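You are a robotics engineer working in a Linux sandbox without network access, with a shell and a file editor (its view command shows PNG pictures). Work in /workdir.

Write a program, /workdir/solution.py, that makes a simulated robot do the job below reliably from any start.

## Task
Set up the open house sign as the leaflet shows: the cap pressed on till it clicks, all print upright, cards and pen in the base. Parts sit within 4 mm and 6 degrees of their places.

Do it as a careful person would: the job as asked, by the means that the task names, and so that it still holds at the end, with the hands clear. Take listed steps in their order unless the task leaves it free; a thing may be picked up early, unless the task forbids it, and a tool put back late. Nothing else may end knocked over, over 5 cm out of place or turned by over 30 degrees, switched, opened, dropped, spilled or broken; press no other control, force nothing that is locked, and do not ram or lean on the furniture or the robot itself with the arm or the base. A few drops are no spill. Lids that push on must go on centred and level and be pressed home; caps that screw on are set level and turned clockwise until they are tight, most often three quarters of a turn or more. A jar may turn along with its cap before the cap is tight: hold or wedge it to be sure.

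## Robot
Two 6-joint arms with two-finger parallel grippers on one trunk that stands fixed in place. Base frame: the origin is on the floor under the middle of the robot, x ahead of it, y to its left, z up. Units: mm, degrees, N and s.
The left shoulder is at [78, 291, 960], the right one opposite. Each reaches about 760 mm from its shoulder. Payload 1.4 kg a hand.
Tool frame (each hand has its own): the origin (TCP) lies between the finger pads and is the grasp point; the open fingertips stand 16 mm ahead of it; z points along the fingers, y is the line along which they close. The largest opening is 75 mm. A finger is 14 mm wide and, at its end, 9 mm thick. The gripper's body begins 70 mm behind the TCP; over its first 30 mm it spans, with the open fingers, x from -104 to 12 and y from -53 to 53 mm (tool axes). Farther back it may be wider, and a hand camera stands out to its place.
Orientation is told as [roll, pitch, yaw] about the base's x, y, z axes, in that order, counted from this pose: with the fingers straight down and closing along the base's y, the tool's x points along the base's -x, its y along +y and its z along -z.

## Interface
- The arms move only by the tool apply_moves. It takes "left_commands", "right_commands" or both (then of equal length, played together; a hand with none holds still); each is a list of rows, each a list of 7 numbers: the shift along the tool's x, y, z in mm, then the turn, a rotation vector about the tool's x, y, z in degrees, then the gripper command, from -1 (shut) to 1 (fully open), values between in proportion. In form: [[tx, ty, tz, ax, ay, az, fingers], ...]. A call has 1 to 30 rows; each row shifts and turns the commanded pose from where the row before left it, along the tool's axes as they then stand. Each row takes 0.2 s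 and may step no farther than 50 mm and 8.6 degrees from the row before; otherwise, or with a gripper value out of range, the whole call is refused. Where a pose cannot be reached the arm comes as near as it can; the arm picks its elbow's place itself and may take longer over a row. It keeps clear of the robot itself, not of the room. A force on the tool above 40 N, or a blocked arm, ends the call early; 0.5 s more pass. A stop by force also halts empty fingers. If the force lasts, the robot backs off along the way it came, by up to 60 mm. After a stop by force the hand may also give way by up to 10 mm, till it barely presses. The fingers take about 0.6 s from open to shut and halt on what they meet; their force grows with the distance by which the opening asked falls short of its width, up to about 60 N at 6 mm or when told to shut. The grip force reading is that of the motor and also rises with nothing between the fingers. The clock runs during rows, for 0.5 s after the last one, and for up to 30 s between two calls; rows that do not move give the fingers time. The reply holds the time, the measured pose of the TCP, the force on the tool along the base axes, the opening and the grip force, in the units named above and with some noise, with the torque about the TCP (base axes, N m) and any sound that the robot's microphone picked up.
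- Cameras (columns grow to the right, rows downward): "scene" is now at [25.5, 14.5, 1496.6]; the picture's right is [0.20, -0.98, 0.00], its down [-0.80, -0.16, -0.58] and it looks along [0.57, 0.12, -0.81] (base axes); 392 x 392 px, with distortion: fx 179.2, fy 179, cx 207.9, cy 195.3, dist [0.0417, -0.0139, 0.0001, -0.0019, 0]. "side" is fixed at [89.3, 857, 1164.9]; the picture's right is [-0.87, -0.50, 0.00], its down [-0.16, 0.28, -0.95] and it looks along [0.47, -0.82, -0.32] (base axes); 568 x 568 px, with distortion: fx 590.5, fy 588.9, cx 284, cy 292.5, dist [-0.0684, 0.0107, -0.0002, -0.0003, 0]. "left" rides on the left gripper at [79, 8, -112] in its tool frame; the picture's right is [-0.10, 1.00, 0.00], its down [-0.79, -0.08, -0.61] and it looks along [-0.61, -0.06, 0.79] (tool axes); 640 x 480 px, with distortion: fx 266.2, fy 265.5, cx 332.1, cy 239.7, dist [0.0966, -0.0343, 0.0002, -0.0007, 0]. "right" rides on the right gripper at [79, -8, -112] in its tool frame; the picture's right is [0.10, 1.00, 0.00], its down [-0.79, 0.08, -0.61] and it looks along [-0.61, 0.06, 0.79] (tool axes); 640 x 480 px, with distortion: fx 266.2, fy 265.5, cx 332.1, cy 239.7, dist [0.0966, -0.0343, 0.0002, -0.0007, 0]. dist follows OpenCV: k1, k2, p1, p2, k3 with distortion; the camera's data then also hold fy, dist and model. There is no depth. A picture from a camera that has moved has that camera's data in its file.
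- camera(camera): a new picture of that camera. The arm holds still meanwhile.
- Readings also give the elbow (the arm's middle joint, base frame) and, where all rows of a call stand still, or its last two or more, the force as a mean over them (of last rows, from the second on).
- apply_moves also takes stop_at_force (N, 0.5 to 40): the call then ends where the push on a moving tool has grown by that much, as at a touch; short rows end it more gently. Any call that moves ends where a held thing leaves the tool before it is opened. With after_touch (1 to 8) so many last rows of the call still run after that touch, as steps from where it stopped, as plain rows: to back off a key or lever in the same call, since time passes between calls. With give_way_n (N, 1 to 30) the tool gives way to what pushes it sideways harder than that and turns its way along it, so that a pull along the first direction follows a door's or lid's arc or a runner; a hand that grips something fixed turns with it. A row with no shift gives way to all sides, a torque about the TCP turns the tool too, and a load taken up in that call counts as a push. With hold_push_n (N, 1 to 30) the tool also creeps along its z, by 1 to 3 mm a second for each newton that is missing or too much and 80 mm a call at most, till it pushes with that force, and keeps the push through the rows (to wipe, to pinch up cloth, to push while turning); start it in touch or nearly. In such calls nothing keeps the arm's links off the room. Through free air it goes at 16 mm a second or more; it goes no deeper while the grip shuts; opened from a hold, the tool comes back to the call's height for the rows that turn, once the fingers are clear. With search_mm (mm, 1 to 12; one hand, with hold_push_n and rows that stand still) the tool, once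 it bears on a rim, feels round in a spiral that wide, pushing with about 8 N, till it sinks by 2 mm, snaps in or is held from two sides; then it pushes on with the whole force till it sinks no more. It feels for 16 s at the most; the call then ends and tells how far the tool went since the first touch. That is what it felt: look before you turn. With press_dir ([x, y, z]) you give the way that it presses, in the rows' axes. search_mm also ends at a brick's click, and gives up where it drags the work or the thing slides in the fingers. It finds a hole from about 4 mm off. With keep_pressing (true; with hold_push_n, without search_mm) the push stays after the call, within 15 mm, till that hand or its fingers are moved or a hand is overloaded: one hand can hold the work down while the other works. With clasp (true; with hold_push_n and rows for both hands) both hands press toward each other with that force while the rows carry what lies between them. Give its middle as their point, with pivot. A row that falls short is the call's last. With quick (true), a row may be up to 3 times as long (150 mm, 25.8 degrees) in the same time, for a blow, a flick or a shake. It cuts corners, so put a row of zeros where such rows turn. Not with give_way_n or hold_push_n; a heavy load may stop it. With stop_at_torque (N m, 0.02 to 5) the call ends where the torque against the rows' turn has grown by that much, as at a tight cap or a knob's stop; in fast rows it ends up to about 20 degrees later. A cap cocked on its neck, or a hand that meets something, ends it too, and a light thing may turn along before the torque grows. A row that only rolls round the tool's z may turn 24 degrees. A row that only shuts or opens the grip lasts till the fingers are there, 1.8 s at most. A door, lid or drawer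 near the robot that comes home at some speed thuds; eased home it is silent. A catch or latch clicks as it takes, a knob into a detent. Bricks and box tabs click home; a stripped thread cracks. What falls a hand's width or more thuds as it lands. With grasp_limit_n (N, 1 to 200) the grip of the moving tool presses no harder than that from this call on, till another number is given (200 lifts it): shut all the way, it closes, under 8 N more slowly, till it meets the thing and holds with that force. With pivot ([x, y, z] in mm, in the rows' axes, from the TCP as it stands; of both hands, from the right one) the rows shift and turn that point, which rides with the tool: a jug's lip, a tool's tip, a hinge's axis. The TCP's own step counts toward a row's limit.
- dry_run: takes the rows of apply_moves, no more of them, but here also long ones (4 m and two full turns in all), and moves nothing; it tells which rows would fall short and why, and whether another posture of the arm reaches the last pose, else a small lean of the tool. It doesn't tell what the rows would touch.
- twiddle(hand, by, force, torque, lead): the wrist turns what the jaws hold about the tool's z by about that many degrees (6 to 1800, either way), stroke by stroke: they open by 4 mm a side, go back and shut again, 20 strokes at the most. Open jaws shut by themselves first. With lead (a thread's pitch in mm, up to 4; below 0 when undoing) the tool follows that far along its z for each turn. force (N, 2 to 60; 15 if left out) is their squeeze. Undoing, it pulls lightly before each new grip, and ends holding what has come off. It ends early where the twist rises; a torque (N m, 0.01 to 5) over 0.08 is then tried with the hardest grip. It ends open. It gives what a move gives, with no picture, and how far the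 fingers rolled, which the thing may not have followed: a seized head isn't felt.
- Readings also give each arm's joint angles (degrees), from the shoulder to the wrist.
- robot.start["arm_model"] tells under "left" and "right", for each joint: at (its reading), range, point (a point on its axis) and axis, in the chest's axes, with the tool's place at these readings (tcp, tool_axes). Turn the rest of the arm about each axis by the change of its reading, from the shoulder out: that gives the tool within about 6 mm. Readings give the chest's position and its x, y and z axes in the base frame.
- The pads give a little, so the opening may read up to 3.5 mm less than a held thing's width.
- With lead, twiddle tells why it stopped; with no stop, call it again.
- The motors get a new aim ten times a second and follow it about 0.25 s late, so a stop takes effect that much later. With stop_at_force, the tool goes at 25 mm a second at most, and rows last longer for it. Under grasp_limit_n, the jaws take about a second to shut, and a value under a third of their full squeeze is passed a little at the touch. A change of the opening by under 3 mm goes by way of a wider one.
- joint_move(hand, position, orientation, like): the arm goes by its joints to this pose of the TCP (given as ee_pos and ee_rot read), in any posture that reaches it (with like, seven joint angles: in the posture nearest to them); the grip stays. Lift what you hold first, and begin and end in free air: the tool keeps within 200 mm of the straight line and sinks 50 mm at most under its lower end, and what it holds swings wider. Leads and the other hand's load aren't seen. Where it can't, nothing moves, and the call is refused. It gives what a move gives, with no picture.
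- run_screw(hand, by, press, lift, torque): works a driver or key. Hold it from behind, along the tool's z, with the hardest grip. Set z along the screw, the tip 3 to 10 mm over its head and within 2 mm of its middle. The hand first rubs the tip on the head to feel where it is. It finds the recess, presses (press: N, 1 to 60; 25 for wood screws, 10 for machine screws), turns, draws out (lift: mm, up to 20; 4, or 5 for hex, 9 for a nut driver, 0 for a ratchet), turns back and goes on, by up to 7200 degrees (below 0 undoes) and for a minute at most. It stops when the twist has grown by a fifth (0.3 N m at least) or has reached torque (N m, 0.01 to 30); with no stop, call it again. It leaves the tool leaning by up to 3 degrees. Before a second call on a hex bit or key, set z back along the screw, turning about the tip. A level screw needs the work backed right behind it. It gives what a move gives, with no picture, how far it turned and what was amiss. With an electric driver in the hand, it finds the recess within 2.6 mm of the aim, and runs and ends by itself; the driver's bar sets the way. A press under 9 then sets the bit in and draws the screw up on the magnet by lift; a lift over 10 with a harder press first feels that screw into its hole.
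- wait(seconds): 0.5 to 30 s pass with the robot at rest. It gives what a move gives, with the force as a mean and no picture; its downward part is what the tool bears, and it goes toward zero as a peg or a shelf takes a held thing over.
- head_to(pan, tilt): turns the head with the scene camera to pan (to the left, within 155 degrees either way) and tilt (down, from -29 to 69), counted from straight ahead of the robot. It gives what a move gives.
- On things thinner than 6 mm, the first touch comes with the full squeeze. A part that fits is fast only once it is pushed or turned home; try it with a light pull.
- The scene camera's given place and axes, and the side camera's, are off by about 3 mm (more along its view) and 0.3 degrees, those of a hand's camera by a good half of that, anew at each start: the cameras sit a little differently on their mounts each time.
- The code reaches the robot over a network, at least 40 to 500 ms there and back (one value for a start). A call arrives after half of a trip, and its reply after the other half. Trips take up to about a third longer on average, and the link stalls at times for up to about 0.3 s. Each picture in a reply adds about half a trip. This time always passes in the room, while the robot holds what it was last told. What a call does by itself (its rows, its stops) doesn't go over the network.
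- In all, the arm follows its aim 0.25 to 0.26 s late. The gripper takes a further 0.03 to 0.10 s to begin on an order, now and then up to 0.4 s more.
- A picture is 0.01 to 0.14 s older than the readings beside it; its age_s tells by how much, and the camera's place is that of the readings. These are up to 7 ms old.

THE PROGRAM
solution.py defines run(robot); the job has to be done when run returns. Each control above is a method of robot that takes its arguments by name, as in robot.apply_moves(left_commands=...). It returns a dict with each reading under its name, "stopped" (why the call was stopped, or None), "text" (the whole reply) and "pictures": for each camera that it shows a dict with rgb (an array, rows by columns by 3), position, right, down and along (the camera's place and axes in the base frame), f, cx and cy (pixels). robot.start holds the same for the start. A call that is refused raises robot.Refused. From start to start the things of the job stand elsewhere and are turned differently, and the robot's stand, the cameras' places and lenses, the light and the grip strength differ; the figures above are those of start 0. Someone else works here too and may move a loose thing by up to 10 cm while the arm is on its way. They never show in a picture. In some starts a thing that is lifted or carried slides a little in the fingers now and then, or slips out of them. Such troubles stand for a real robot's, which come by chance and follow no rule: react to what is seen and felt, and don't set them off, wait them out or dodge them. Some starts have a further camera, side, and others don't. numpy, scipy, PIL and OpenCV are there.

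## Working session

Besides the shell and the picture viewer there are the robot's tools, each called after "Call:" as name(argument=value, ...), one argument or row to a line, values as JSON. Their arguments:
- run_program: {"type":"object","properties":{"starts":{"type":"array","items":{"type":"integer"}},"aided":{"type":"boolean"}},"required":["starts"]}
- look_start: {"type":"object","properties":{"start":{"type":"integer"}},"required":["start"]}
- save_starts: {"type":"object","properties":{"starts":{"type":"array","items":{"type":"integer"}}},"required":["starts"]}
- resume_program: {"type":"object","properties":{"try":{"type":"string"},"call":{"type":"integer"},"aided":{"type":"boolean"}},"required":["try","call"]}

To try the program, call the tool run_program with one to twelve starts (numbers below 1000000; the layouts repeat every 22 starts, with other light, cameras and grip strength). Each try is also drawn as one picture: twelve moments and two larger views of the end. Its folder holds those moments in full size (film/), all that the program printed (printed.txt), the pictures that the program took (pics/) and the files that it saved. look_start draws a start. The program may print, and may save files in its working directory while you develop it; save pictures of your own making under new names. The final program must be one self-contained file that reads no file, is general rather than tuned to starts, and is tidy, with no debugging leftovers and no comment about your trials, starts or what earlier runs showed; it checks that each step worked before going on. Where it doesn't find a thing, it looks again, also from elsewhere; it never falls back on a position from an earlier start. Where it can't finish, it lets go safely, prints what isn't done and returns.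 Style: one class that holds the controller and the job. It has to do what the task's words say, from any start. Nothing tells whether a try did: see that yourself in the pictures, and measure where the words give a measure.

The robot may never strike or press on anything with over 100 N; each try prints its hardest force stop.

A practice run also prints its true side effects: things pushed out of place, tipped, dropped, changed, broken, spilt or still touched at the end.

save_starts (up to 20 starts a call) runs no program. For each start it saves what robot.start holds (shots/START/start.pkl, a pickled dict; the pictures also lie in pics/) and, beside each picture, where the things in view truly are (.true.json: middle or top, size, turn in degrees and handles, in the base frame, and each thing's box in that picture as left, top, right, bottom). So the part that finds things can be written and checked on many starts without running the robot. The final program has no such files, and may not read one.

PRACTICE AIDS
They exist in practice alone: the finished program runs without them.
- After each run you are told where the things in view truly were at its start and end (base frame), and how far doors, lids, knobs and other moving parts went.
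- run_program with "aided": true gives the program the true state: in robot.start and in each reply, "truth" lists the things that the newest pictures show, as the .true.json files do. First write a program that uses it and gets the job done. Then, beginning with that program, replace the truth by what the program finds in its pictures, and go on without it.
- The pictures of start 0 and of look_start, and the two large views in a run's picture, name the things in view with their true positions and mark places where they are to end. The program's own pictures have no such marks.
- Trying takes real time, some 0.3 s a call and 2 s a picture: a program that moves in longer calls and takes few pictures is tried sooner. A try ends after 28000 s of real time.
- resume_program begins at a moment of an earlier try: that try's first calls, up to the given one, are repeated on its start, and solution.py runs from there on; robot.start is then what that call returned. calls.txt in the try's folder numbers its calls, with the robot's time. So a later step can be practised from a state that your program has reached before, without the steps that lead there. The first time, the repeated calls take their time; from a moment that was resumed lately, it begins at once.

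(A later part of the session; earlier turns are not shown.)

View /workdir/view/a.png

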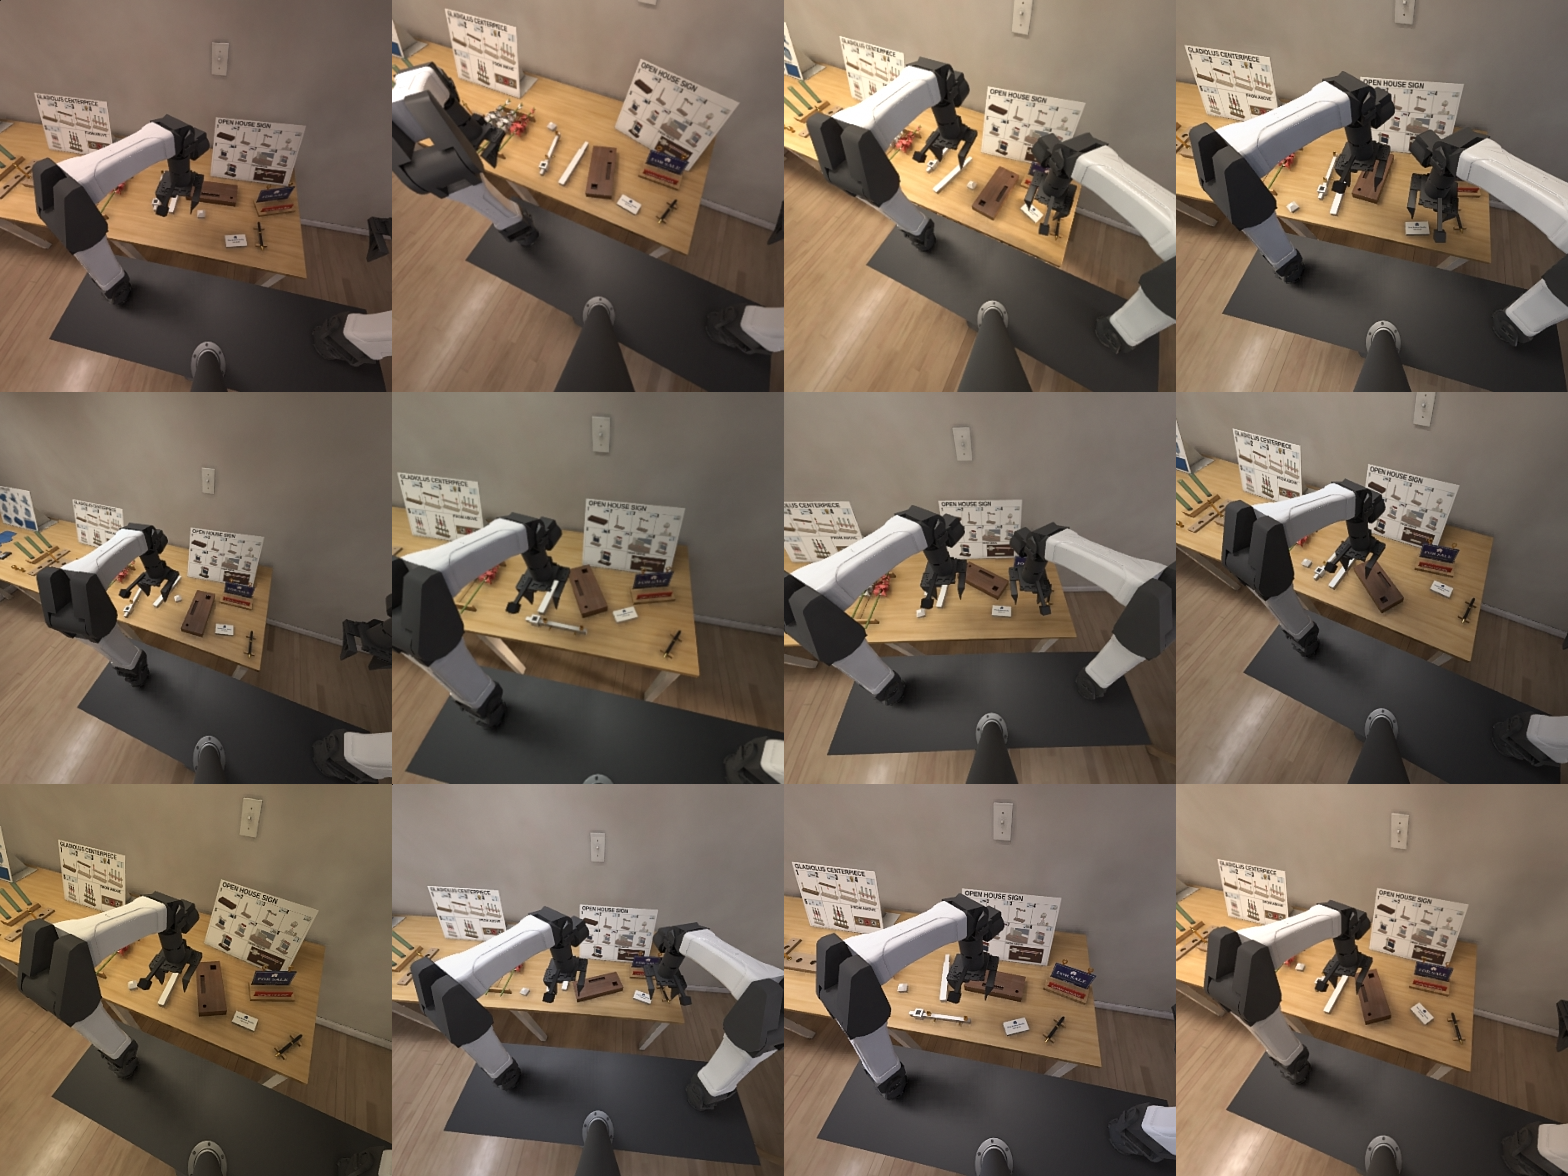

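View /workdir/view/b.png

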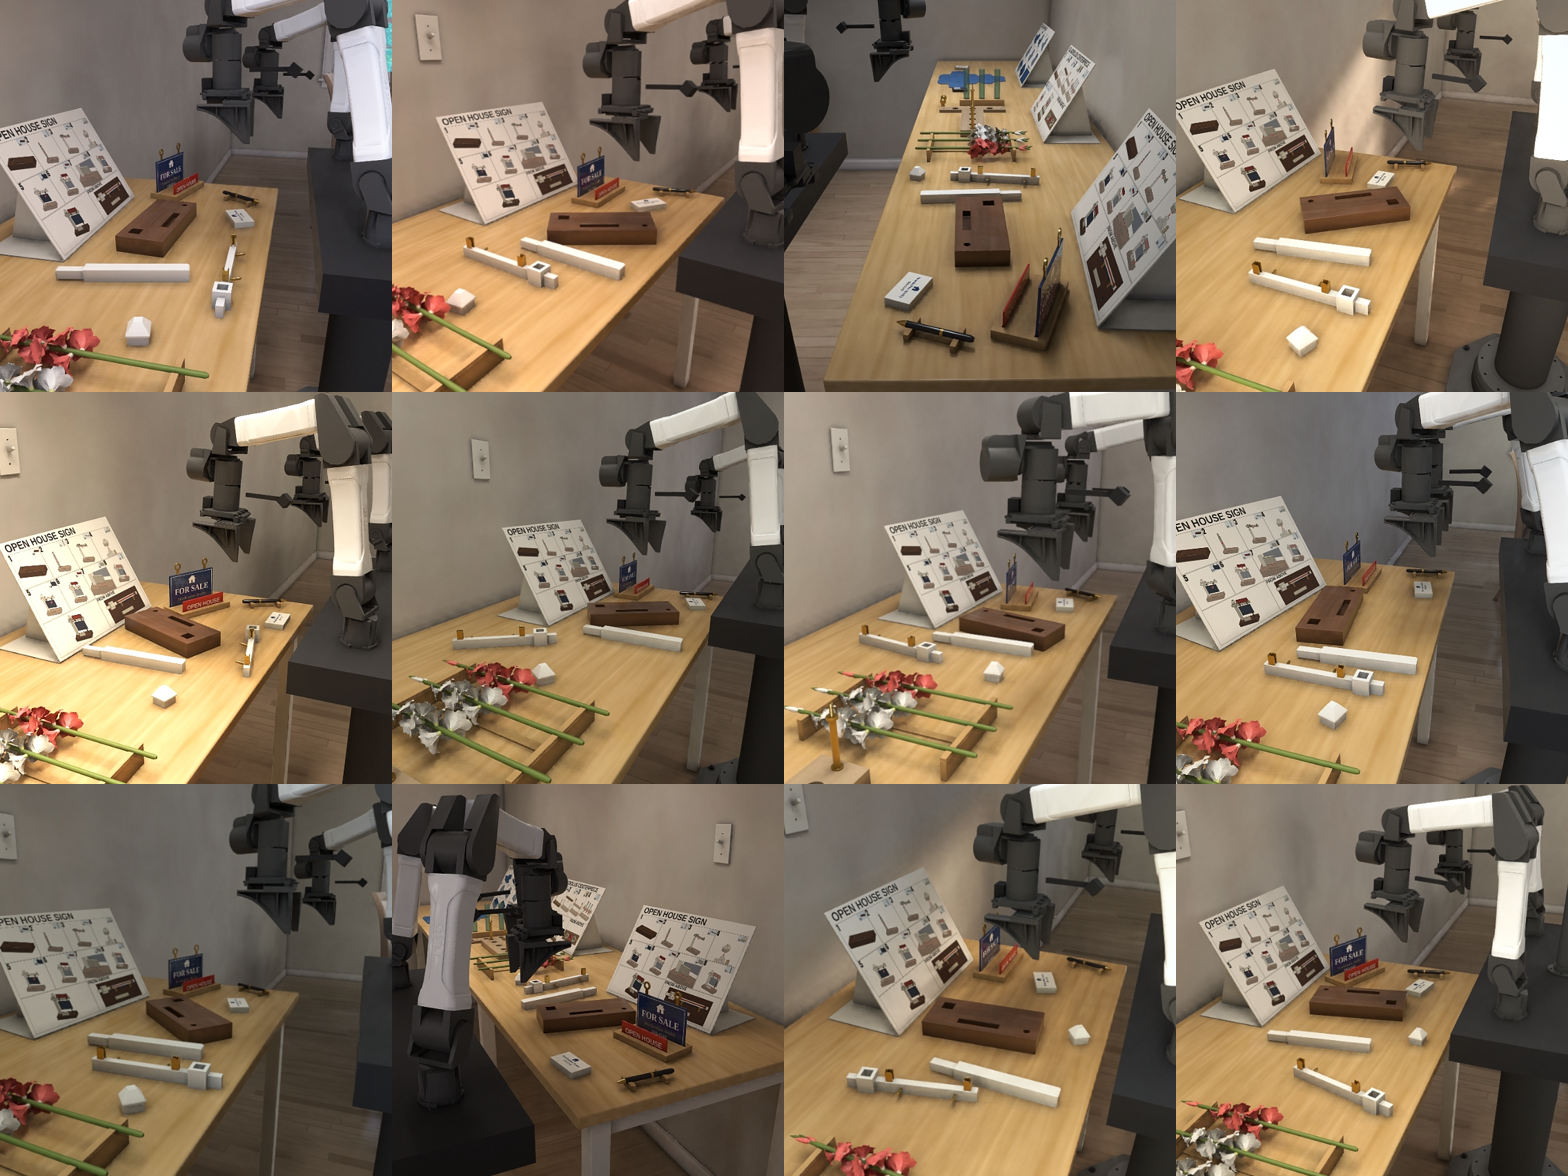

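View /workdir/runs/003_start15/pics/000_left.png

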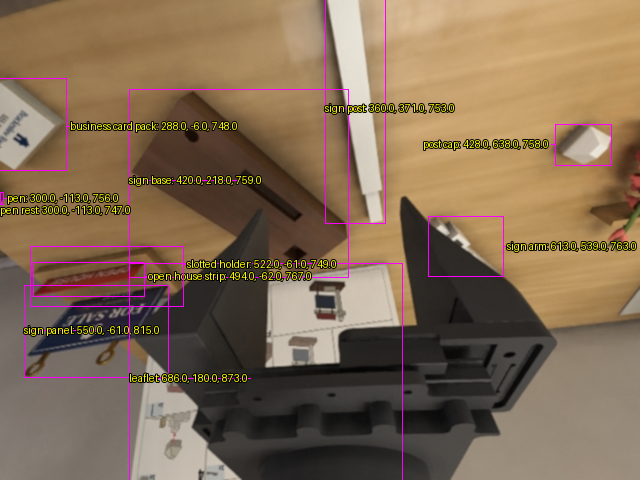

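```bash
cd /workdir; mkdir -p dev; cat > dev/x0.py <<'E'
import numpy as np, pickle, time, os
from scipy.spatial.transform import Rotation as Rot
R0=np.diag([-1.,1,-1])
def rpy2R(r): return Rot.from_euler('xyz',r,degrees=True).as_matrix()@R0
def R2rpy(R): return Rot.from_matrix(R@R0).as_euler('xyz',degrees=True)
LOG=[]
def keep(tag,r):
    d={k:v for k,v in r.items()}
    LOG.append((tag,d))
    return r
def show(tag,r,h):
    print(tag,'t',r['time_s'],r[h+'_ee_pos'],r[h+'_ee_rot'],'F',r[h+'_force'],r[h+'_joint angles'],r['stopped'],list(r['pictures']))
E
cat dev/x0.py > solution.py; cat >> solution.py <<'E'
def run(robot):
    print(os.getcwd(), os.listdir('.'), os.path.exists('/workdir/dev'), os.cpu_count())
    keep('start',robot.start)
    R=rpy2R([0,-46,0])
    n=np.array([0.89,0,-0.45])
    for y in (290,180,70):
      for s in (225,130,50):
        P=np.array([590+0.45*s,y,740+0.89*s])
        cam=P-n*215
        tcp=cam-R@np.array([79,8,-112])
        try:
            t=time.time()
            r=robot.joint_move(hand='left',position=list(map(float,tcp)),orientation=[0,-46,0])
            print('want',tcp.round(1),time.time()-t); show('jm',r,'left')
            t=time.time()
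            r=keep('pic',robot.camera(camera='left')); show('cam',r,'left'); print(time.time()-t)
        except robot.Refused as e:
            print('refused',tcp,e)
    r=robot.joint_move(hand='left',position=[330,300,980],orientation=[0,0,0]); show('jm',r,'left'); print(r['text'])
    for i in range(3):
        t=time.time()
        r=robot.apply_moves(left_commands=[[0,0,0,0,0,0,1]]); show('zero',r,'left'); print(time.time()-t)
    print(r['text'])
    for d in (1,1,1,1,1,-1,-1,-1,-1,-1,10,-10):
        r=robot.apply_moves(left_commands=[[0,d,0,0,0,0,1]]); show('y%d'%d,r,'left')
    for d in (1,1,1,1,1,-1,-1,-1,-1,-1,10,-10):
        r=robot.apply_moves(left_commands=[[0,0,d,0,0,0,1]]); show('z%d'%d,r,'left')
    r=robot.dry_run(left_commands=[[0,0,-200,0,0,0,1]]); print(r)
    pickle.dump(LOG,open('log.pkl','wb'))
E
```

```text
(no output)
```

Call:
run_program(
  starts=[15],
)

```text
start 15: the program crashed; ended at 1 s after 2 calls; force stops 0; side effects: none; picture: runs/004_start15/film.png
truly, at the start (base frame, mm): sign base middle [420.0, 218.0, 759.0], turned -146.0 degrees; sign post middle [360.0, 371.0, 753.0], turned -86.0 degrees; sign arm middle [613.0, 539.0, 763.0], turned 39.0 degrees; sign panel middle [550.0, -61.0, 815.0], turned -89.0 degrees; open house strip middle [494.0, -62.0, 767.0], turned -89.0 degrees; business card pack middle [288.0, -6.0, 748.0], turned -66.0 degrees; pen middle [300.0, -113.0, 756.0], turned -69.0 degrees; post cap middle [428.0, 638.0, 758.0], turned 57.0 degrees; pen rest middle [300.0, -113.0, 747.0], turned -69.0 degrees; leaflet middle [686.0, 180.0, 873.0], turned -90.0 degrees; slotted holder middle [522.0, -61.0, 749.0], turned -89.0 degrees
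truly, at the end (base frame, mm): sign base middle [420.0, 218.0, 759.0], turned -146.0 degrees; sign post middle [360.0, 371.0, 753.0], turned -86.0 degrees; sign arm middle [613.0, 539.0, 763.0], turned 39.0 degrees; sign panel middle [550.0, -61.0, 815.0], turned -89.0 degrees; open house strip middle [494.0, -62.0, 767.0], turned -89.0 degrees; business card pack middle [288.0, -6.0, 748.0], turned -66.0 degrees; pen middle [300.0, -113.0, 756.0], turned -69.0 degrees; post cap middle [428.0, 638.0, 758.0], turned 57.0 degrees; leaflet middle [686.0, 180.0, 873.0], turned -90.0 degrees; chandelier switch middle [886.0, 300.0, 1205.0], turned to 24.0 degrees (shut -24.0, open 24.0); pen rest middle [300.0, -113.0, 747.0], turned -69.0 degrees; slotted holder middle [522.0, -61.0, 749.0], turned -89.0 degrees
truly, parts that move: chandelier switch turns from -24 (shut) to 24 (open) degrees: 24 at the start, 24 to 24 on the way, 24 at the end
/workdir/runs/004_start15 ['.link', 'solution.py', 'printed.txt', 'pics'] True 2
want [ 635.3  282.  1016. ] 1.1532974243164062
jm t 1.3 [622.9, 282.9, 1015.2] [0.1, -43.7, -1.2] F [-9.1, 0.7, -3.9] [1.9, 37.8, 0.0, 54.3, 44.1, 90.6, 0.5] None []
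Traceback (most recent call last):
  File "solution.py", line 28, in run
    r=keep('pic',robot.camera(camera='left')); show('cam',r,'left'); print(time.time()-t)
                                               ~~~~^^^^^^^^^^^^^^^^
  File "solution.py", line 12, in show
    print(tag,'t',r['time_s'],r[h+'_ee_pos'],r[h+'_ee_rot'],'F',r[h+'_force'],r[h+'_joint angles'],r['stopped'],list(r['pictures']))
                  ~^^^^^^^^^^
KeyError: 'time_s'
```

```bash
cd /workdir; sed -i "s/r=keep('pic',robot.camera(camera='left')); show('cam',r,'left'); print(time.time()-t)/keep('pose',r); r=keep('pic',robot.camera(camera='left')); print(list(r),r['text'][:200],time.time()-t)/" solution.py
```

```text
(no output)
```

Call:
run_program(
  starts=[15],
  aided=true,
)

```text
start 15: the program ran to its end; ended at 34 s after 46 calls; force stops 0; side effects: none; picture: runs/005_start15/film.png
truly, at the start (base frame, mm): sign base middle [420.0, 218.0, 759.0], turned -146.0 degrees; sign post middle [360.0, 371.0, 753.0], turned -86.0 degrees; sign arm middle [613.0, 539.0, 763.0], turned 39.0 degrees; sign panel middle [550.0, -61.0, 815.0], turned -89.0 degrees; open house strip middle [494.0, -62.0, 767.0], turned -89.0 degrees; business card pack middle [288.0, -6.0, 748.0], turned -66.0 degrees; pen middle [300.0, -113.0, 756.0], turned -69.0 degrees; post cap middle [428.0, 638.0, 758.0], turned 57.0 degrees; pen rest middle [300.0, -113.0, 747.0], turned -69.0 degrees; leaflet middle [686.0, 180.0, 873.0], turned -90.0 degrees; slotted holder middle [522.0, -61.0, 749.0], turned -89.0 degrees
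truly, at the end (base frame, mm): sign base middle [420.0, 218.0, 759.0], turned -146.0 degrees; sign post middle [360.0, 371.0, 753.0], turned -86.0 degrees; sign arm middle [613.0, 539.0, 763.0], turned 39.0 degrees; sign panel middle [550.0, -61.0, 815.0], turned -89.0 degrees; open house strip middle [494.0, -62.0, 767.0], turned -89.0 degrees; business card pack middle [288.0, -6.0, 748.0], turned -66.0 degrees; pen middle [300.0, -113.0, 756.0], turned -69.0 degrees; post cap middle [428.0, 638.0, 758.0], turned 57.0 degrees; pen rest middle [300.0, -113.0, 747.0], turned -69.0 degrees; leaflet middle [686.0, 180.0, 873.0], turned -90.0 degrees; slotted holder middle [522.0, -61.0, 749.0], turned -89.0 degrees
truly, parts that move: chandelier switch turns from -24 (shut) to 24 (open) degrees: 24 at the start, 24 to 24 on the way, 24 at the end
F [1.5, 1.4, -0.2] [-0.4, 8.9, 0.0, 94.9, 74.9, 91.0, -0.5] None []
z-1 t 31.6 [334.2, 305.1, 979.7] [1.1, -1.3, -0.2] F [0.5, 0.4, -0.4] [-0.3, 8.9, 0.0, 94.9, 75.0, 91.0, -0.5] None []
z-1 t 32.5 [334.0, 305.0, 979.7] [1.1, -1.2, -0.2] F [-0.5, 0.7, -0.5] [-0.3, 8.9, 0.0, 94.9, 75.0, 91.0, -0.5] None []
z10 t 33.3 [329.2, 304.8, 974.6] [1.0, -0.1, -0.2] F [1.9, 1.5, 2.3] [-0.3, 8.9, 0.0, 96.3, 74.8, 91.0, -0.5] None []
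z-10 t 34.1 [328.2, 304.7, 974.8] [1.0, 0.1, -0.2] F [-2.8, 1.0, -3.3] [-0.3, 8.9, 0.0, 96.2, 75.0, 91.0, -0.5] None []
{'stopped': None, 'text': 'left hand would fall short: row 1 (row 1: joint 4 at its end (1 is at the shoulder); short by 150.0 mm and 0.0 degrees; no clear posture reaches the last pose from here)', 'left hand would fall short': 'row 1 (row 1: joint 4 at its end (1 is at the shoulder); short by 150.0 mm and 0.0 degrees; no clear posture reaches the last pose from here)', 'truth': [{'name': 'sign base', 'centre': [420.0, 218.0, 759.0], 'size': [250.0, 110.0, 38.0], 'yaw': -146.0, 'tilt': 0, 'foot_top_z': [740.0, 778.0]}, {'name': 'sign post', 'centre': [360.0, 371.0, 753.0], 'size': [26.0, 26.0, 255.0], 'yaw': -86.0, 'tilt': 90, 'foot_top_z': [740.0, 766.0]}, {'name': 'sign arm', 'centre': [613.0, 539.0, 763.0], 'size': [245.0, 44.0, 46.0], 'yaw': 39.0, 'tilt': 0, 'foot_top_z': [740.0, 786.0]}, {'name': 'sign panel', 'centre': [550.0, -61.0, 815.0], 'size': [160.0, 5.0, 138.0], 'yaw': -89.0, 'tilt': 0, 'foot_top_z': [746.0, 884.0]}, {'name': 'open house strip', 'centre': [494.0, -62.0, 767.0], 'size': [150.0, 4.0, 42.0], 'yaw': -89.0, 'tilt': 0, 'foot_top_z': [746.0, 788.0]}, {'name': 'business card pack', 'centre': [288.0, -6.0, 748.0], 'size': [89.0, 16.0, 51.0], 'yaw': -66.0, 'tilt': 90, 'foot_top_z': [740.0, 756.0]}, {'name': 'pen', 'centre': [300.0, -113.0, 756.0], 'size': [12.0, 12.0, 134.0], 'yaw': -69.0, 'tilt': 90, 'foot_top_z': [748.0, 763.0]}, {'name': 'post cap', 'centre': [428.0, 638.0, 758.0], 'size': [36.0, 36.0, 36.0], 'yaw': 57.0, 'tilt': 0, 'foot_top_z': [740.0, 776.0]}, {'name': 'pen rest', 'centre': [300.0, -113.0, 747.0], 'size': [48.0, 90.0, 15.0], 'yaw': -69.0, 'tilt': 0, 'foot_top_z': [740.0, 755.0]}, {'name': 'leaflet', 'centre':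 [686.0, 180.0, 873.0], 'size': [420.0, 193.0, 265.0], 'yaw': -90.0, 'tilt': 0, 'foot_top_z': [740.0, 1005.0]}, {'name': 'slotted holder', 'centre': [522.0, -61.0, 749.0], 'size': [180.0, 90.0, 18.0], 'yaw': -89.0, 'tilt': 0, 'foot_top_z': [740.0, 758.0]}], 'pictures': {}}
```

```bash
cd /workdir/runs/005_start15; cut -c1-170 printed.txt | grep -v "^\[" | head -120 | grep -v "^right\|^chest"; ls pics film; head -20 calls.txt
```

```text
/workdir/runs/005_start15 ['.link', 'solution.py', 'printed.txt', 'pics'] True 2
want [ 635.3  282.  1016. ] 0.6688792705535889
jm t 1.3 [622.9, 282.9, 1015.2] [0.1, -43.7, -1.2] F [-9.1, 0.7, -3.9] [1.9, 37.8, 0.0, 54.3, 44.1, 90.6, 0.5] None []
want [592.6 282.  931.5] 0.5892088413238525
jm t 2.7 [582.5, 283.9, 907.7] [-0.4, -40.9, -0.4] F [8.5, 0.2, 0.2] [1.9, 31.0, 0.0, 88.4, 19.8, 90.6, 1.1] None []
want [556.6 282.  860.3] 0.6408555507659912
jm t 3.9 [543.3, 284.4, 840.9] [-0.3, -40.9, -0.3] F [5.2, 1.8, -1.0] [2.0, 29.3, 0.0, 108.0, 1.9, 90.8, 1.3] None []
want [ 635.3  172.  1016. ] 0.6973695755004883
jm t 5.6 [641.3, 168.4, 1034.3] [-1.8, -49.5, -0.2] F [-10.8, 3.7, -5.8] [14.6, 43.8, 0.0, 42.9, 44.4, 99.1, 9.4] None []
want [592.6 172.  931.5] 0.7661950588226318
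jm t 7.0 [584.3, 176.1, 909.1] [1.2, -41.2, -1.7] F [8.9, -1.6, -0.2] [15.6, 35.0, 0.0, 81.6, 23.2, 100.3, 10.6] None []
want [556.6 172.  860.3] 0.8266191482543945
jm t 8.2 [543.1, 177.0, 838.3] [1.6, -40.7, -2.0] F [6.1, -1.0, -0.4] [17.0, 33.1, 0.0, 101.9, 5.6, 101.2, 11.6] None []
refused [ 635.3440689    62.         1016.02610674] it found no way there; nothing moved
want [592.6  62.  931.5] 0.8743388652801514
jm t 9.8 [598.4, 52.5, 949.9] [-3.5, -49.2, 0.5] F [-8.7, 4.4, -2.0] [28.4, 41.8, 0.0, 65.3, 26.3, 108.2, 19.4] None []
want [556.6  62.  860.3] 0.6060280799865723
jm t 11.0 [545.0, 69.2, 838.5] [2.8, -41.1, -3.0] F [6.5, -3.2, -1.6] [29.9, 42.1, 0.0, 85.9, 15.1, 110.0, 21.3] None []
jm t 12.3 [351.3, 307.8, 982.4] [2.6, -5.4, 2.2] F [2.2, 0.3, 1.1] [-0.2, 8.8, 0.0, 93.8, 72.0, 92.8, 2.0] None []
time_s: 12.3
left_ee_pos: [351.3, 307.8, 982.4]
left_ee_rot: [2.6, -5.4, 2.2]
left_force: [2.2, 0.3, 1.1]
left_torque: [0.09, -0.09, 0.06]
left_gripper_width: 75.0
left_grasp_force: 0.0
left_joint angles: [-0.2, 8.8, 0.0, 93.8, 72.0, 92.8, 2.0]
left_elbow: [120.8, 299.8, 1222.7]
head pan, tilt: [14.5, 61.1]
zero t 13.1 [338.3, 303.7, 982.8] [1.1, -2.3, 1.1] F [2.0, 1.0, 1.4] [-0.2, 8.8, 0.0, 94.0, 74.9, 91.1, 0.8] None []
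0.5152461528778076
zero t 13.9 [338.2, 303.7, 982.7] [1.1, -2.3, 1.1] F [2.0, -0.6, 1.6] [-0.2, 8.8, 0.0, 94.1, 74.9, 91.1, 0.8] None []
0.3848555088043213
zero t 14.7 [338.1, 303.6, 982.7] [1.1, -2.2, 1.1] F [1.5, 0.8, 0.5] [-0.2, 8.8, 0.0, 94.1, 74.9, 91.1, 0.8] None []
0.3362264633178711
time_s: 14.7
left_ee_pos: [338.1, 303.6, 982.7]
left_ee_rot: [1.1, -2.2, 1.1]
left_force: [1.5, 0.8, 0.5]
left_mean force: [1.72, 0.96, 1.51]
left_torque: [0.09, -0.11, 0.07]
left_gripper_width: 75.0
left_grasp_force: 0.2
left_joint angles: [-0.2, 8.8, 0.0, 94.1, 74.9, 91.1, 0.8]
left_elbow: [120.8, 299.8, 1222.7]
left joints allow a turn about the tool's z of: [120.0, -120.0]
head pan, tilt: [14.5, 61.1]
y1 t 15.5 [338.1, 303.8, 982.6] [1.1, -2.2, 0.9] F [1.8, 0.3, 1.0] [-0.2, 8.9, 0.0, 94.1, 74.9, 91.1, 0.7] None []
y1 t 16.3 [338.1, 304.7, 982.7] [1.1, -2.2, 0.8] F [1.9, 1.1, 1.9] [-0.3, 8.9, 0.0, 94.1, 74.9, 91.1, 0.5] None []
y1 t 17.1 [338.0, 305.1, 982.6] [1.1, -2.2, 0.8] F [1.3, 1.4, 1.5] [-0.4, 8.9, 0.0, 94.1, 74.9, 91.1, 0.4] None []
y1 t 17.9 [338.0, 305.9, 982.6] [1.1, -2.2, 0.6] F [2.1, -0.4, 1.8] [-0.5, 8.9, 0.0, 94.1, 74.9, 91.1, 0.1] None []
y1 t 18.8 [337.9, 306.2, 982.5] [1.1, -2.1, 0.5] F [2.7, -0.4, 1.2] [-0.5, 8.9, 0.0, 94.1, 74.9, 91.1, 0.0] None []
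y-1 t 19.6 [337.8, 306.1, 982.4] [1.1, -2.1, 0.5] F [1.9, -0.8, 1.3] [-0.5, 8.9, 0.0, 94.2, 74.9, 91.1, 0.0] None []
y-1 t 20.4 [337.3, 305.5, 982.5] [1.1, -2.0, 0.4] F [1.6, -0.6, 1.3] [-0.4, 8.9, 0.0, 94.2, 75.0, 91.1, 0.0] None []
y-1 t 21.2 [337.1, 304.8, 982.4] [1.1, -2.0, 0.3] F [1.0, 0.7, 2.0] [-0.3, 8.9, 0.0, 94.2, 74.9, 91.1, 0.0] None []
y-1 t 22.0 [337.1, 304.5, 982.3] [1.1, -2.0, 0.2] F [1.4, 0.2, 1.2] [-0.3, 8.9, 0.0, 94.2, 74.9, 91.1, 0.0] None []
y-1 t 22.8 [337.2, 304.2, 982.4] [1.1, -2.0, 0.2] F [1.1, 1.0, 2.4] [-0.2, 8.9, 0.0, 94.2, 74.9, 91.1, 0.0] None []
y10 t 23.6 [337.2, 309.8, 982.3] [1.1, -2.0, 0.4] F [1.9, -0.7, 1.4] [-1.2, 8.9, 0.0, 94.2, 74.9, 91.1, -0.8] None []
y-10 t 24.4 [336.8, 306.1, 982.3] [1.1, -1.9, -0.2] F [0.9, 0.6, 1.0] [-0.5, 8.9, 0.0, 94.2, 75.0, 91.1, -0.7] None []
z1 t 25.2 [336.9, 305.7, 982.2] [1.1, -1.9, -0.1] F [2.7, 1.8, 1.6] [-0.4, 8.9, 0.0, 94.3, 74.9, 91.1, -0.5] None []
z1 t 26.0 [336.7, 305.7, 981.8] [1.1, -1.9, -0.1] F [2.0, 0.9, 2.0] [-0.4, 8.9, 0.0, 94.3, 74.9, 91.1, -0.5] None []
z1 t 26.9 [336.5, 305.5, 981.2] [1.1, -1.8, -0.1] F [2.0, 1.8, 1.8] [-0.4, 8.9, 0.0, 94.5, 74.9, 91.1, -0.5] None []
z1 t 27.6 [335.7, 305.3, 980.4] [1.1, -1.6, -0.1] F [2.0, 1.1, 1.9] [-0.4, 8.9, 0.0, 94.7, 74.8, 91.1, -0.5] None []
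z1 t 28.4 [335.1, 305.3, 979.8] [1.1, -1.4, -0.1] F [3.3, 0.9, 2.1] [-0.4, 8.9, 0.0, 94.9, 74.8, 91.1, -0.5] None []
z-1 t 29.2 [335.1, 305.2, 979.7] [1.1, -1.4, -0.1] F [2.5, 1.3, 2.4] [-0.4, 8.9, 0.0, 94.9, 74.8, 91.1, -0.5] None []
z-1 t 30.1 [334.9, 305.2, 979.7] [1.1, -1.4, -0.1] F [0.2, 0.5, 0.8] [-0.4, 8.9, 0.0, 94.9, 74.9, 91.0, -0.5] None []
z-1 t 30.9 [334.7, 305.1, 979.7] [1.1, -1.3, -0.1] F [1.5, 1.4, -0.2] [-0.4, 8.9, 0.0, 94.9, 74.9, 91.0, -0.5] None []
z-1 t 31.6 [334.2, 305.1, 979.7] [1.1, -1.3, -0.2] F [0.5, 0.4, -0.4] [-0.3, 8.9, 0.0, 94.9, 75.0, 91.0, -0.5] None []
z-1 t 32.5 [334.0, 305.0, 979.7] [1.1, -1.2, -0.2] F [-0.5, 0.7, -0.5] [-0.3, 8.9, 0.0, 94.9, 75.0, 91.0, -0.5] None []
z10 t 33.3 [329.2, 304.8, 974.6] [1.0, -0.1, -0.2] F [1.9, 1.5, 2.3] [-0.3, 8.9, 0.0, 96.3, 74.8, 91.0, -0.5] None []
z-10 t 34.1 [328.2, 304.7, 974.8] [1.0, 0.1, -0.2] F [-2.8, 1.0, -3.3] [-0.3, 8.9, 0.0, 96.2, 75.0, 91.0, -0.5] None []
{'stopped': None, 'text': 'left hand would fall short: row 1 (row 1: joint 4 at its end (1 is at the shoulder); short by 150.0 mm and 0.0 degrees; no clear posture reache
film:
00_0s.png
01_6s.png
02_6s.png
03_11s.png
04_16s.png
05_16s.png
06_22s.png
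07_22s.png
08_28s.png
09_33s.png
10_33s.png
11_34s.png

pics:
000_left.json
000_left.png
000_right.json
000_right.png
000_scene.json
000_scene.png
000_side.json
000_side.png
002_left.json
002_left.png
004_left.json
004_left.png
006_left.json
006_left.png
009_left.json
009_left.png
011_left.json
011_left.png
013_left.json
013_left.png
016_left.json
016_left.png
019_left.json
019_left.png
1 1.3 s joint_move
2 1.4 s camera
3 2.7 s joint_move
4 2.8 s camera
5 3.9 s joint_move
6 4.0 s camera
7 5.6 s joint_move
8 5.7 s camera
9 7.0 s joint_move
10 7.1 s camera
11 8.2 s joint_move
12 8.3 s camera
13 9.8 s joint_move
14 9.9 s camera
15 11.0 s joint_move
16 11.1 s camera
17 12.3 s joint_move
18 13.1 s apply_moves
19 13.9 s apply_moves
20 14.7 s apply_moves
```

```bash
cd /workdir/runs/005_start15; python3 -c "
from PIL import Image
fs=['002','009','004','011','006','013']
W=Image.new('RGB',(1280,260*3))
for i,f in enumerate(fs):
    im=Image.open(f'pics/{f}_left.png').crop((0,0,640,260)).rotate(180)
    W.paste(im,((i%2)*640,(i//2)*260))
W.resize((1920,1170),Image.LANCZOS).save('/workdir/view/a.png')
"
```

```text
(no output)
```

View /workdir/view/a.png

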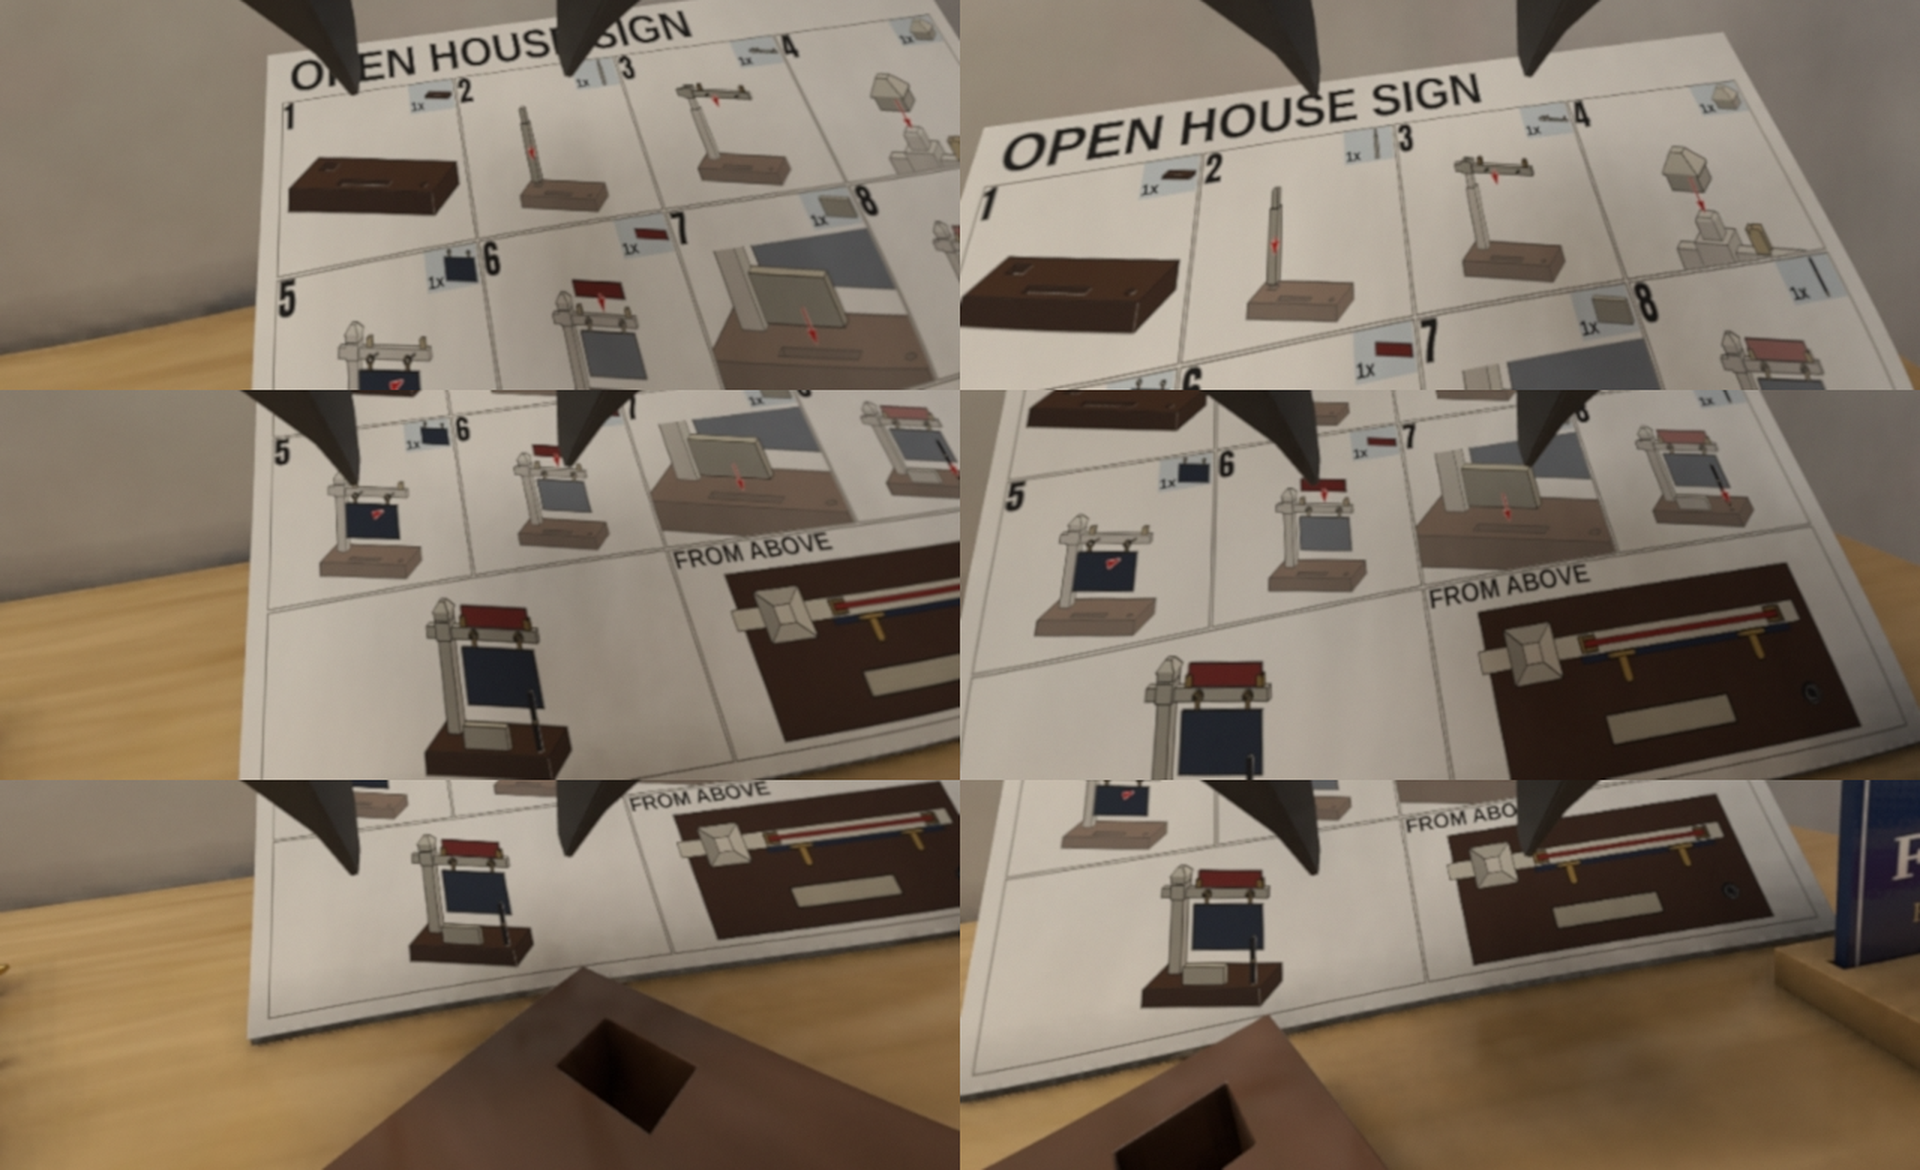

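```bash
cd /workdir; cat > dev/kin.py <<'E'
import numpy as np
from scipy.spatial.transform import Rotation as Rot
R0=np.diag([-1.,1,-1])
J6=[0,1,3,4,5,6]
def rv(v): 
    v=np.asarray(v,float); a=np.sqrt(v@v)
    K=np.array([[0,-v[2],v[1]],[v[2],0,-v[0]],[-v[1],v[0],0]])
    if a<1e-9: return np.eye(3)+K
    return np.eye(3)+np.sin(a)/a*K+(1-np.cos(a))/a**2*K@K
def lg(R): return Rot.from_matrix(R).as_rotvec()
def T(R=np.eye(3),p=(0,0,0)):
    M=np.eye(4);M[:3,:3]=R;M[:3,3]=p;return M
def inv(M): return T(M[:3,:3].T,-M[:3,:3].T@M[:3,3])
def rpy2R(r): return Rot.from_euler('xyz',r,degrees=True).as_matrix()@R0
def R2rpy(R): return Rot.from_matrix(R@R0).as_euler('xyz',degrees=True)
def ortho(R):
    u,_,v=np.linalg.svd(R);return u@v
class Arm:
    def __init__(s,start,h):
        m=start['arm_model'][h]; c=np.array([0,0,960.])
        s.q0=np.array(m['at'])[J6]; s.lim=np.array(m['range'])[J6]
        s.p=np.array(m['point'])[J6]+c; a=np.array(m['axis'])[J6]; s.a=a/np.linalg.norm(a,axis=1)[:,None]
        s.T0=T(ortho(np.array(m['tool_axes']).T),np.array(m['tcp'])+c)
    def chain(s,q):
        R=np.eye(3);t=np.zeros(3);P=np.zeros((6,3));A=np.zeros((6,3))
        for i in range(6):
            P[i]=R@s.p[i]+t;A[i]=R@s.a[i]
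            Ri=rv(A[i]*np.radians(q[i]-s.q0[i]))
            R=Ri@R;t=Ri@(t-P[i])+P[i]
        return T(R,t)@s.T0,P,A
    def fk(s,q): return s.chain(q)[0]
    def jac(s,q):
        M,P,A=s.chain(q)
        return M,np.vstack([np.cross(A,M[:3,3]-P).T,A.T])
    def ik(s,M,q,it=40):
        q=np.array(q,float); W=np.array([1,1,1,200,200,200.])
        for _ in range(it):
            C,J=s.jac(q)
            e=np.r_[M[:3,3]-C[:3,3],lg(M[:3,:3]@C[:3,:3].T)]*W
            if np.abs(e).max()<0.01: break
            Jw=J*W[:,None]
            d=np.degrees(np.linalg.solve(Jw.T@Jw+np.eye(6)*(4+0.01*e@e),Jw.T@e))
            q=np.clip(q+d*min(1,30/np.abs(d).max()),s.lim[:,0],s.lim[:,1])
        return q,np.linalg.norm(e)
E
cat > tools/t1.py <<'E'
import sys;sys.path.insert(0,'dev')
from kin import *
import pickle
np.set_printoptions(precision=2,suppress=True,linewidth=200)
L=pickle.load(open('runs/005_start15/log.pkl','rb'))
A=Arm(L[0][1],'left')
for t,r in L:
    if t=='pose':
        q=np.array(r['left_joint angles'])[J6]; M=A.fk(q)
        print(q, M[:3,3]-r['left_ee_pos'], R2rpy(M[:3,:3])-r['left_ee_rot'])
for n in range(6):
  s=pickle.load(open(f'shots/{n}/start.pkl','rb'))
  for h in ('left','right'):
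    A=Arm(s,h); M,P,Ax=A.chain([0,0,90,0,90,0])
    p=s['pictures'][h]; C=T(np.array([p['right'],p['down'],p['along']]).T,p['position']); X=inv(A.T0)@C
    print(h,P.round(1).tolist(),M[:3,3],R2rpy(M[:3,:3]), X[:3,3], np.degrees(lg(ortho(X[:3,:3]))),p['f'],p['cx'],p['cy'])
  print(Ax.round(3).tolist())
E
python3 tools/t1.py
```

```text
[ 1.9 37.8 54.3 44.1 90.6  0.5] [ 0.24 -0.23  0.41] [ 0.02 -0.1  -0.01]
[ 1.9 31.  88.4 19.8 90.6  1.1] [-0.16 -0.33 -0.13] [ 0.05  0.1  -0.05]
[  2.   29.3 108.    1.9  90.8   1.3] [-0.37  0.06 -0.75] [-0.02  0.1   0.02]
[14.6 43.8 42.9 44.4 99.1  9.4] [-0.    0.03  0.12] [-0.01  0.   -0.02]
[ 15.6  35.   81.6  23.2 100.3  10.6] [0.35 0.02 0.52] [-0.02 -0.06  0.03]
[ 17.   33.1 101.9   5.6 101.2  11.6] [ 0.19 -0.05  0.05] [-0.13  0.02  0.08]
[ 28.4  41.8  65.3  26.3 108.2  19.4] [-0.31 -0.17 -0.53] [ 0.09  0.04 -0.05]
[ 29.9  42.1  85.9  15.1 110.   21.3] [0.32 0.03 0.63] [ 0.   -0.1   0.08]
left [[60.0, 300.0, 919.1], [79.9, 300.0, 960.0], [80.0, 300.0, 1224.0], [325.0, 300.0, 1284.1], [399.0, 300.0, 1323.6], [434.4, 300.0, 1284.1]] [ 565.37  300.   1240.07] [ 172.32  -90.   -172.32] [  79.71    7.7  -112.35] [-28.41 -31.39  91.73] 266.2 332.1 239.7
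right [[60.0, -300.0, 919.1], [80.0, -300.0, 960.0], [80.0, -300.0, 1224.0], [325.0, -299.9, 1284.0], [399.0, -300.0, 1323.6], [434.3, -300.0, 1284.0]] [ 565.21 -299.96 1239.99] [ 174.39  -90.   -174.38] [  79.29   -6.8  -111.72] [-30.53 -27.76  81.08] 266.2 332.1 239.7
[[0.0, 0.0, 1.0], [-0.0, 1.0, 0.0], [-0.0, 1.0, -0.0], [-0.0, 1.0, 0.0], [0.0, 0.0, -1.0], [1.0, 0.0, 0.0]]
left [[60.0, 300.0, 919.1], [80.0, 300.0, 960.0], [80.0, 300.0, 1224.0], [325.0, 300.0, 1284.0], [399.0, 299.9, 1323.5], [434.3, 300.0, 1284.0]] [ 565.3   300.02 1239.94] [-38.8  -90.    38.79] [  77.92    7.78 -112.44] [-28.5  -31.45  91.76] 266.2 332.1 239.7
right [[60.0, -300.0, 919.1], [80.0, -300.0, 960.0], [80.0, -300.0, 1224.0], [325.0, -300.0, 1284.0], [399.0, -300.0, 1323.5], [434.3, -300.0, 1283.9]] [ 565.35 -300.04 1239.98] [-84.47 -89.99  84.46] [  78.96   -8.74 -111.96] [-30.61 -27.79  81.09] 266.2 332.1 239.7
[[0.0, 0.0, 1.0], [0.0, 1.0, 0.0], [0.0, 1.0, 0.0], [0.0, 1.0, -0.0], [-0.0, -0.0, -1.0], [1.0, -0.0, 0.0]]
left [[60.0, 300.0, 919.1], [80.0, 299.9, 960.0], [80.0, 300.0, 1224.0], [325.0, 300.0, 1284.0], [399.0, 299.9, 1323.5], [434.3, 300.0, 1284.0]] [ 565.26  299.93 1239.96] [ 31.84 -90.   -31.84] [  78.96    8.56 -112.36] [-28.37 -31.48  91.71] 266.2 332.1 239.7
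right [[60.0, -300.0, 919.1], [80.0, -300.0, 960.0], [80.0, -300.0, 1224.0], [325.0, -300.0, 1284.0], [399.0, -300.0, 1323.4], [434.3, -300.0, 1284.0]] [ 565.28 -300.   1239.97] [-162.04  -90.    162.04] [  77.57   -7.88 -111.25] [-30.49 -27.82  81.04] 266.2 332.1 239.7
[[0.0, 0.0, 1.0], [0.0, 1.0, 0.0], [0.0, 1.0, -0.0], [0.0, 1.0, -0.0], [0.0, -0.0, -1.0], [1.0, 0.0, 0.0]]
left [[60.0, 300.0, 919.1], [80.0, 300.0, 960.0], [80.1, 300.0, 1224.0], [325.0, 300.0, 1284.0], [399.1, 300.0, 1323.4], [434.4, 299.9, 1284.0]] [ 565.36  299.99 1239.94] [ -4.25 -89.99   4.25] [  78.4     7.17 -112.19] [-28.46 -31.28  91.82] 266.2 332.1 239.7
right [[60.0, -300.0, 919.1], [80.0, -299.9, 960.0], [80.0, -299.9, 1224.0], [325.0, -300.0, 1284.0], [399.0, -300.0, 1323.5], [434.2, -300.0, 1283.9]] [ 565.23 -300.02 1240.03] [ 179.47  -89.99 -179.46] [  79.84   -8.58 -111.71] [-30.58 -27.64  81.16] 266.2 332.1 239.7
[[0.0, 0.0, 1.0], [0.0, 1.0, 0.0], [0.0, 1.0, -0.0], [0.0, 1.0, -0.0], [0.0, 0.0, -1.0], [1.0, 0.0, 0.0]]
left [[60.0, 300.0, 919.1], [80.0, 299.9, 960.0], [80.0, 300.0, 1224.0], [325.0, 299.9, 1284.0], [399.0, 300.0, 1323.5], [434.3, 300.0, 1284.1]] [ 565.25  300.   1240.  ] [-43.61 -90.    43.6 ] [  77.84    7.49 -112.38] [-28.44 -31.36  91.77] 266.2 332.1 239.7
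right [[60.0, -300.0, 919.1], [80.0, -300.0, 960.0], [80.0, -300.0, 1224.0], [325.0, -300.0, 1283.9], [399.0, -300.0, 1323.4], [434.2, -300.1, 1284.0]] [ 565.25 -300.03 1239.91] [  7.5  -89.99  -7.5 ] [  79.15   -9.12 -111.6 ] [-30.54 -27.72  81.1 ] 266.2 332.1 239.7
[[0.0, 0.0, 1.0], [0.0, 1.0, 0.0], [0.0, 1.0, 0.0], [0.0, 1.0, 0.0], [-0.0, 0.0, -1.0], [1.0, 0.0, -0.0]]
left [[60.0, 300.0, 919.1], [80.0, 299.9, 960.0], [80.0, 300.0, 1224.0], [325.0, 299.9, 1284.0], [399.0, 300.0, 1323.5], [434.3, 300.0, 1284.0]] [ 565.32  300.01 1240.03] [ -6.67 -90.     6.67] [  79.77    8.04 -112.45] [-28.45 -31.3   91.76] 266.2 332.1 239.7
right [[60.0, -300.0, 919.1], [80.0, -299.9, 960.0], [80.0, -299.9, 1224.0], [325.0, -300.0, 1284.0], [399.1, -300.0, 1323.5], [434.3, -300.0, 1284.0]] [ 565.38 -300.04 1240.04] [ 10.8  -89.99 -10.8 ] [  78.79   -6.92 -111.75] [-30.58 -27.63  81.11] 266.2 332.1 239.7
[[0.0, 0.0, 1.0], [-0.0, 1.0, 0.0], [-0.0, 1.0, -0.0], [-0.0, 1.0, 0.0], [-0.0, 0.0, -1.0], [1.0, -0.0, -0.0]]
```

```bash
cd /workdir; cat > tools/t2.py <<'E'
import sys;sys.path.insert(0,'dev')
from kin import *
import pickle,cv2
np.set_printoptions(precision=2,suppress=True,linewidth=200)
tiles=[]
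for h in ('left','right'):
  ims=[]
  Xs=[]
  for n in range(40):
    s=pickle.load(open(f'shots/{n}/start.pkl','rb'))
    A=Arm(s,h); p=s['pictures'][h]; C=T(np.array([p['right'],p['down'],p['along']]).T,p['position']); X=inv(A.T0)@C
    Xs.append(np.r_[X[:3,3],np.degrees(lg(ortho(X[:3,:3])))])
    ims.append(p['rgb'].astype(np.float32))
    if n<3 and h=='left': print(p['f'],p['fy'],p['cx'],p['cy'],p['dist'],{k:s['pictures']['scene'][k] for k in ('f','fy','cx','cy','dist','position')})
  Xs=np.array(Xs);print(h,Xs.mean(0),Xs.std(0))
  m=np.mean(ims,0); tiles.append(m)
  if h=='right':
    row=[cv2.resize(np.hstack([i[180:230,240:280],i[180:230,385:425]]),None,fx=4,fy=4,interpolation=cv2.INTER_NEAREST) for i in ims[:8]]
W=np.vstack([np.hstack(tiles),np.hstack(row[:4]),np.hstack(row[4:])])
cv2.imwrite('view/a.png',np.clip(W[...,::-1]*1.5,0,255))
E
python3 tools/t2.py
```

```text
266.2 265.5 332.1 239.7 [ 0.1  -0.03  0.   -0.    0.  ] {'f': 179.2, 'fy': 179.0, 'cx': 207.9, 'cy': 195.3, 'dist': array([ 0.04, -0.01,  0.  , -0.  ,  0.  ]), 'position': array([  25.5,   14.5, 1496.6])}
266.2 265.5 332.1 239.7 [ 0.1  -0.03  0.   -0.    0.  ] {'f': 191.2, 'fy': 191.0, 'cx': 207.9, 'cy': 195.3, 'dist': array([ 0.04, -0.01,  0.  , -0.  ,  0.  ]), 'position': array([  10.5,   24.9, 1484.9])}
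266.2 265.5 332.1 239.7 [ 0.1  -0.03  0.   -0.    0.  ] {'f': 180.2, 'fy': 180.0, 'cx': 207.9, 'cy': 195.3, 'dist': array([ 0.04, -0.01,  0.  , -0.  ,  0.  ]), 'position': array([  13.1,   26.5, 1487.7])}
left [  78.98    7.7  -112.34  -28.45  -31.37   91.79] [0.58 0.55 0.12 0.06 0.06 0.05]
right [  78.95   -7.68 -111.54  -30.57  -27.73   81.12] [0.84 0.88 0.19 0.06 0.06 0.05][ WARN:0@2.909] global loadsave.cpp:1063 imwrite_ Unsupported depth image for selected encoder is fallbacked to CV_8U.
```

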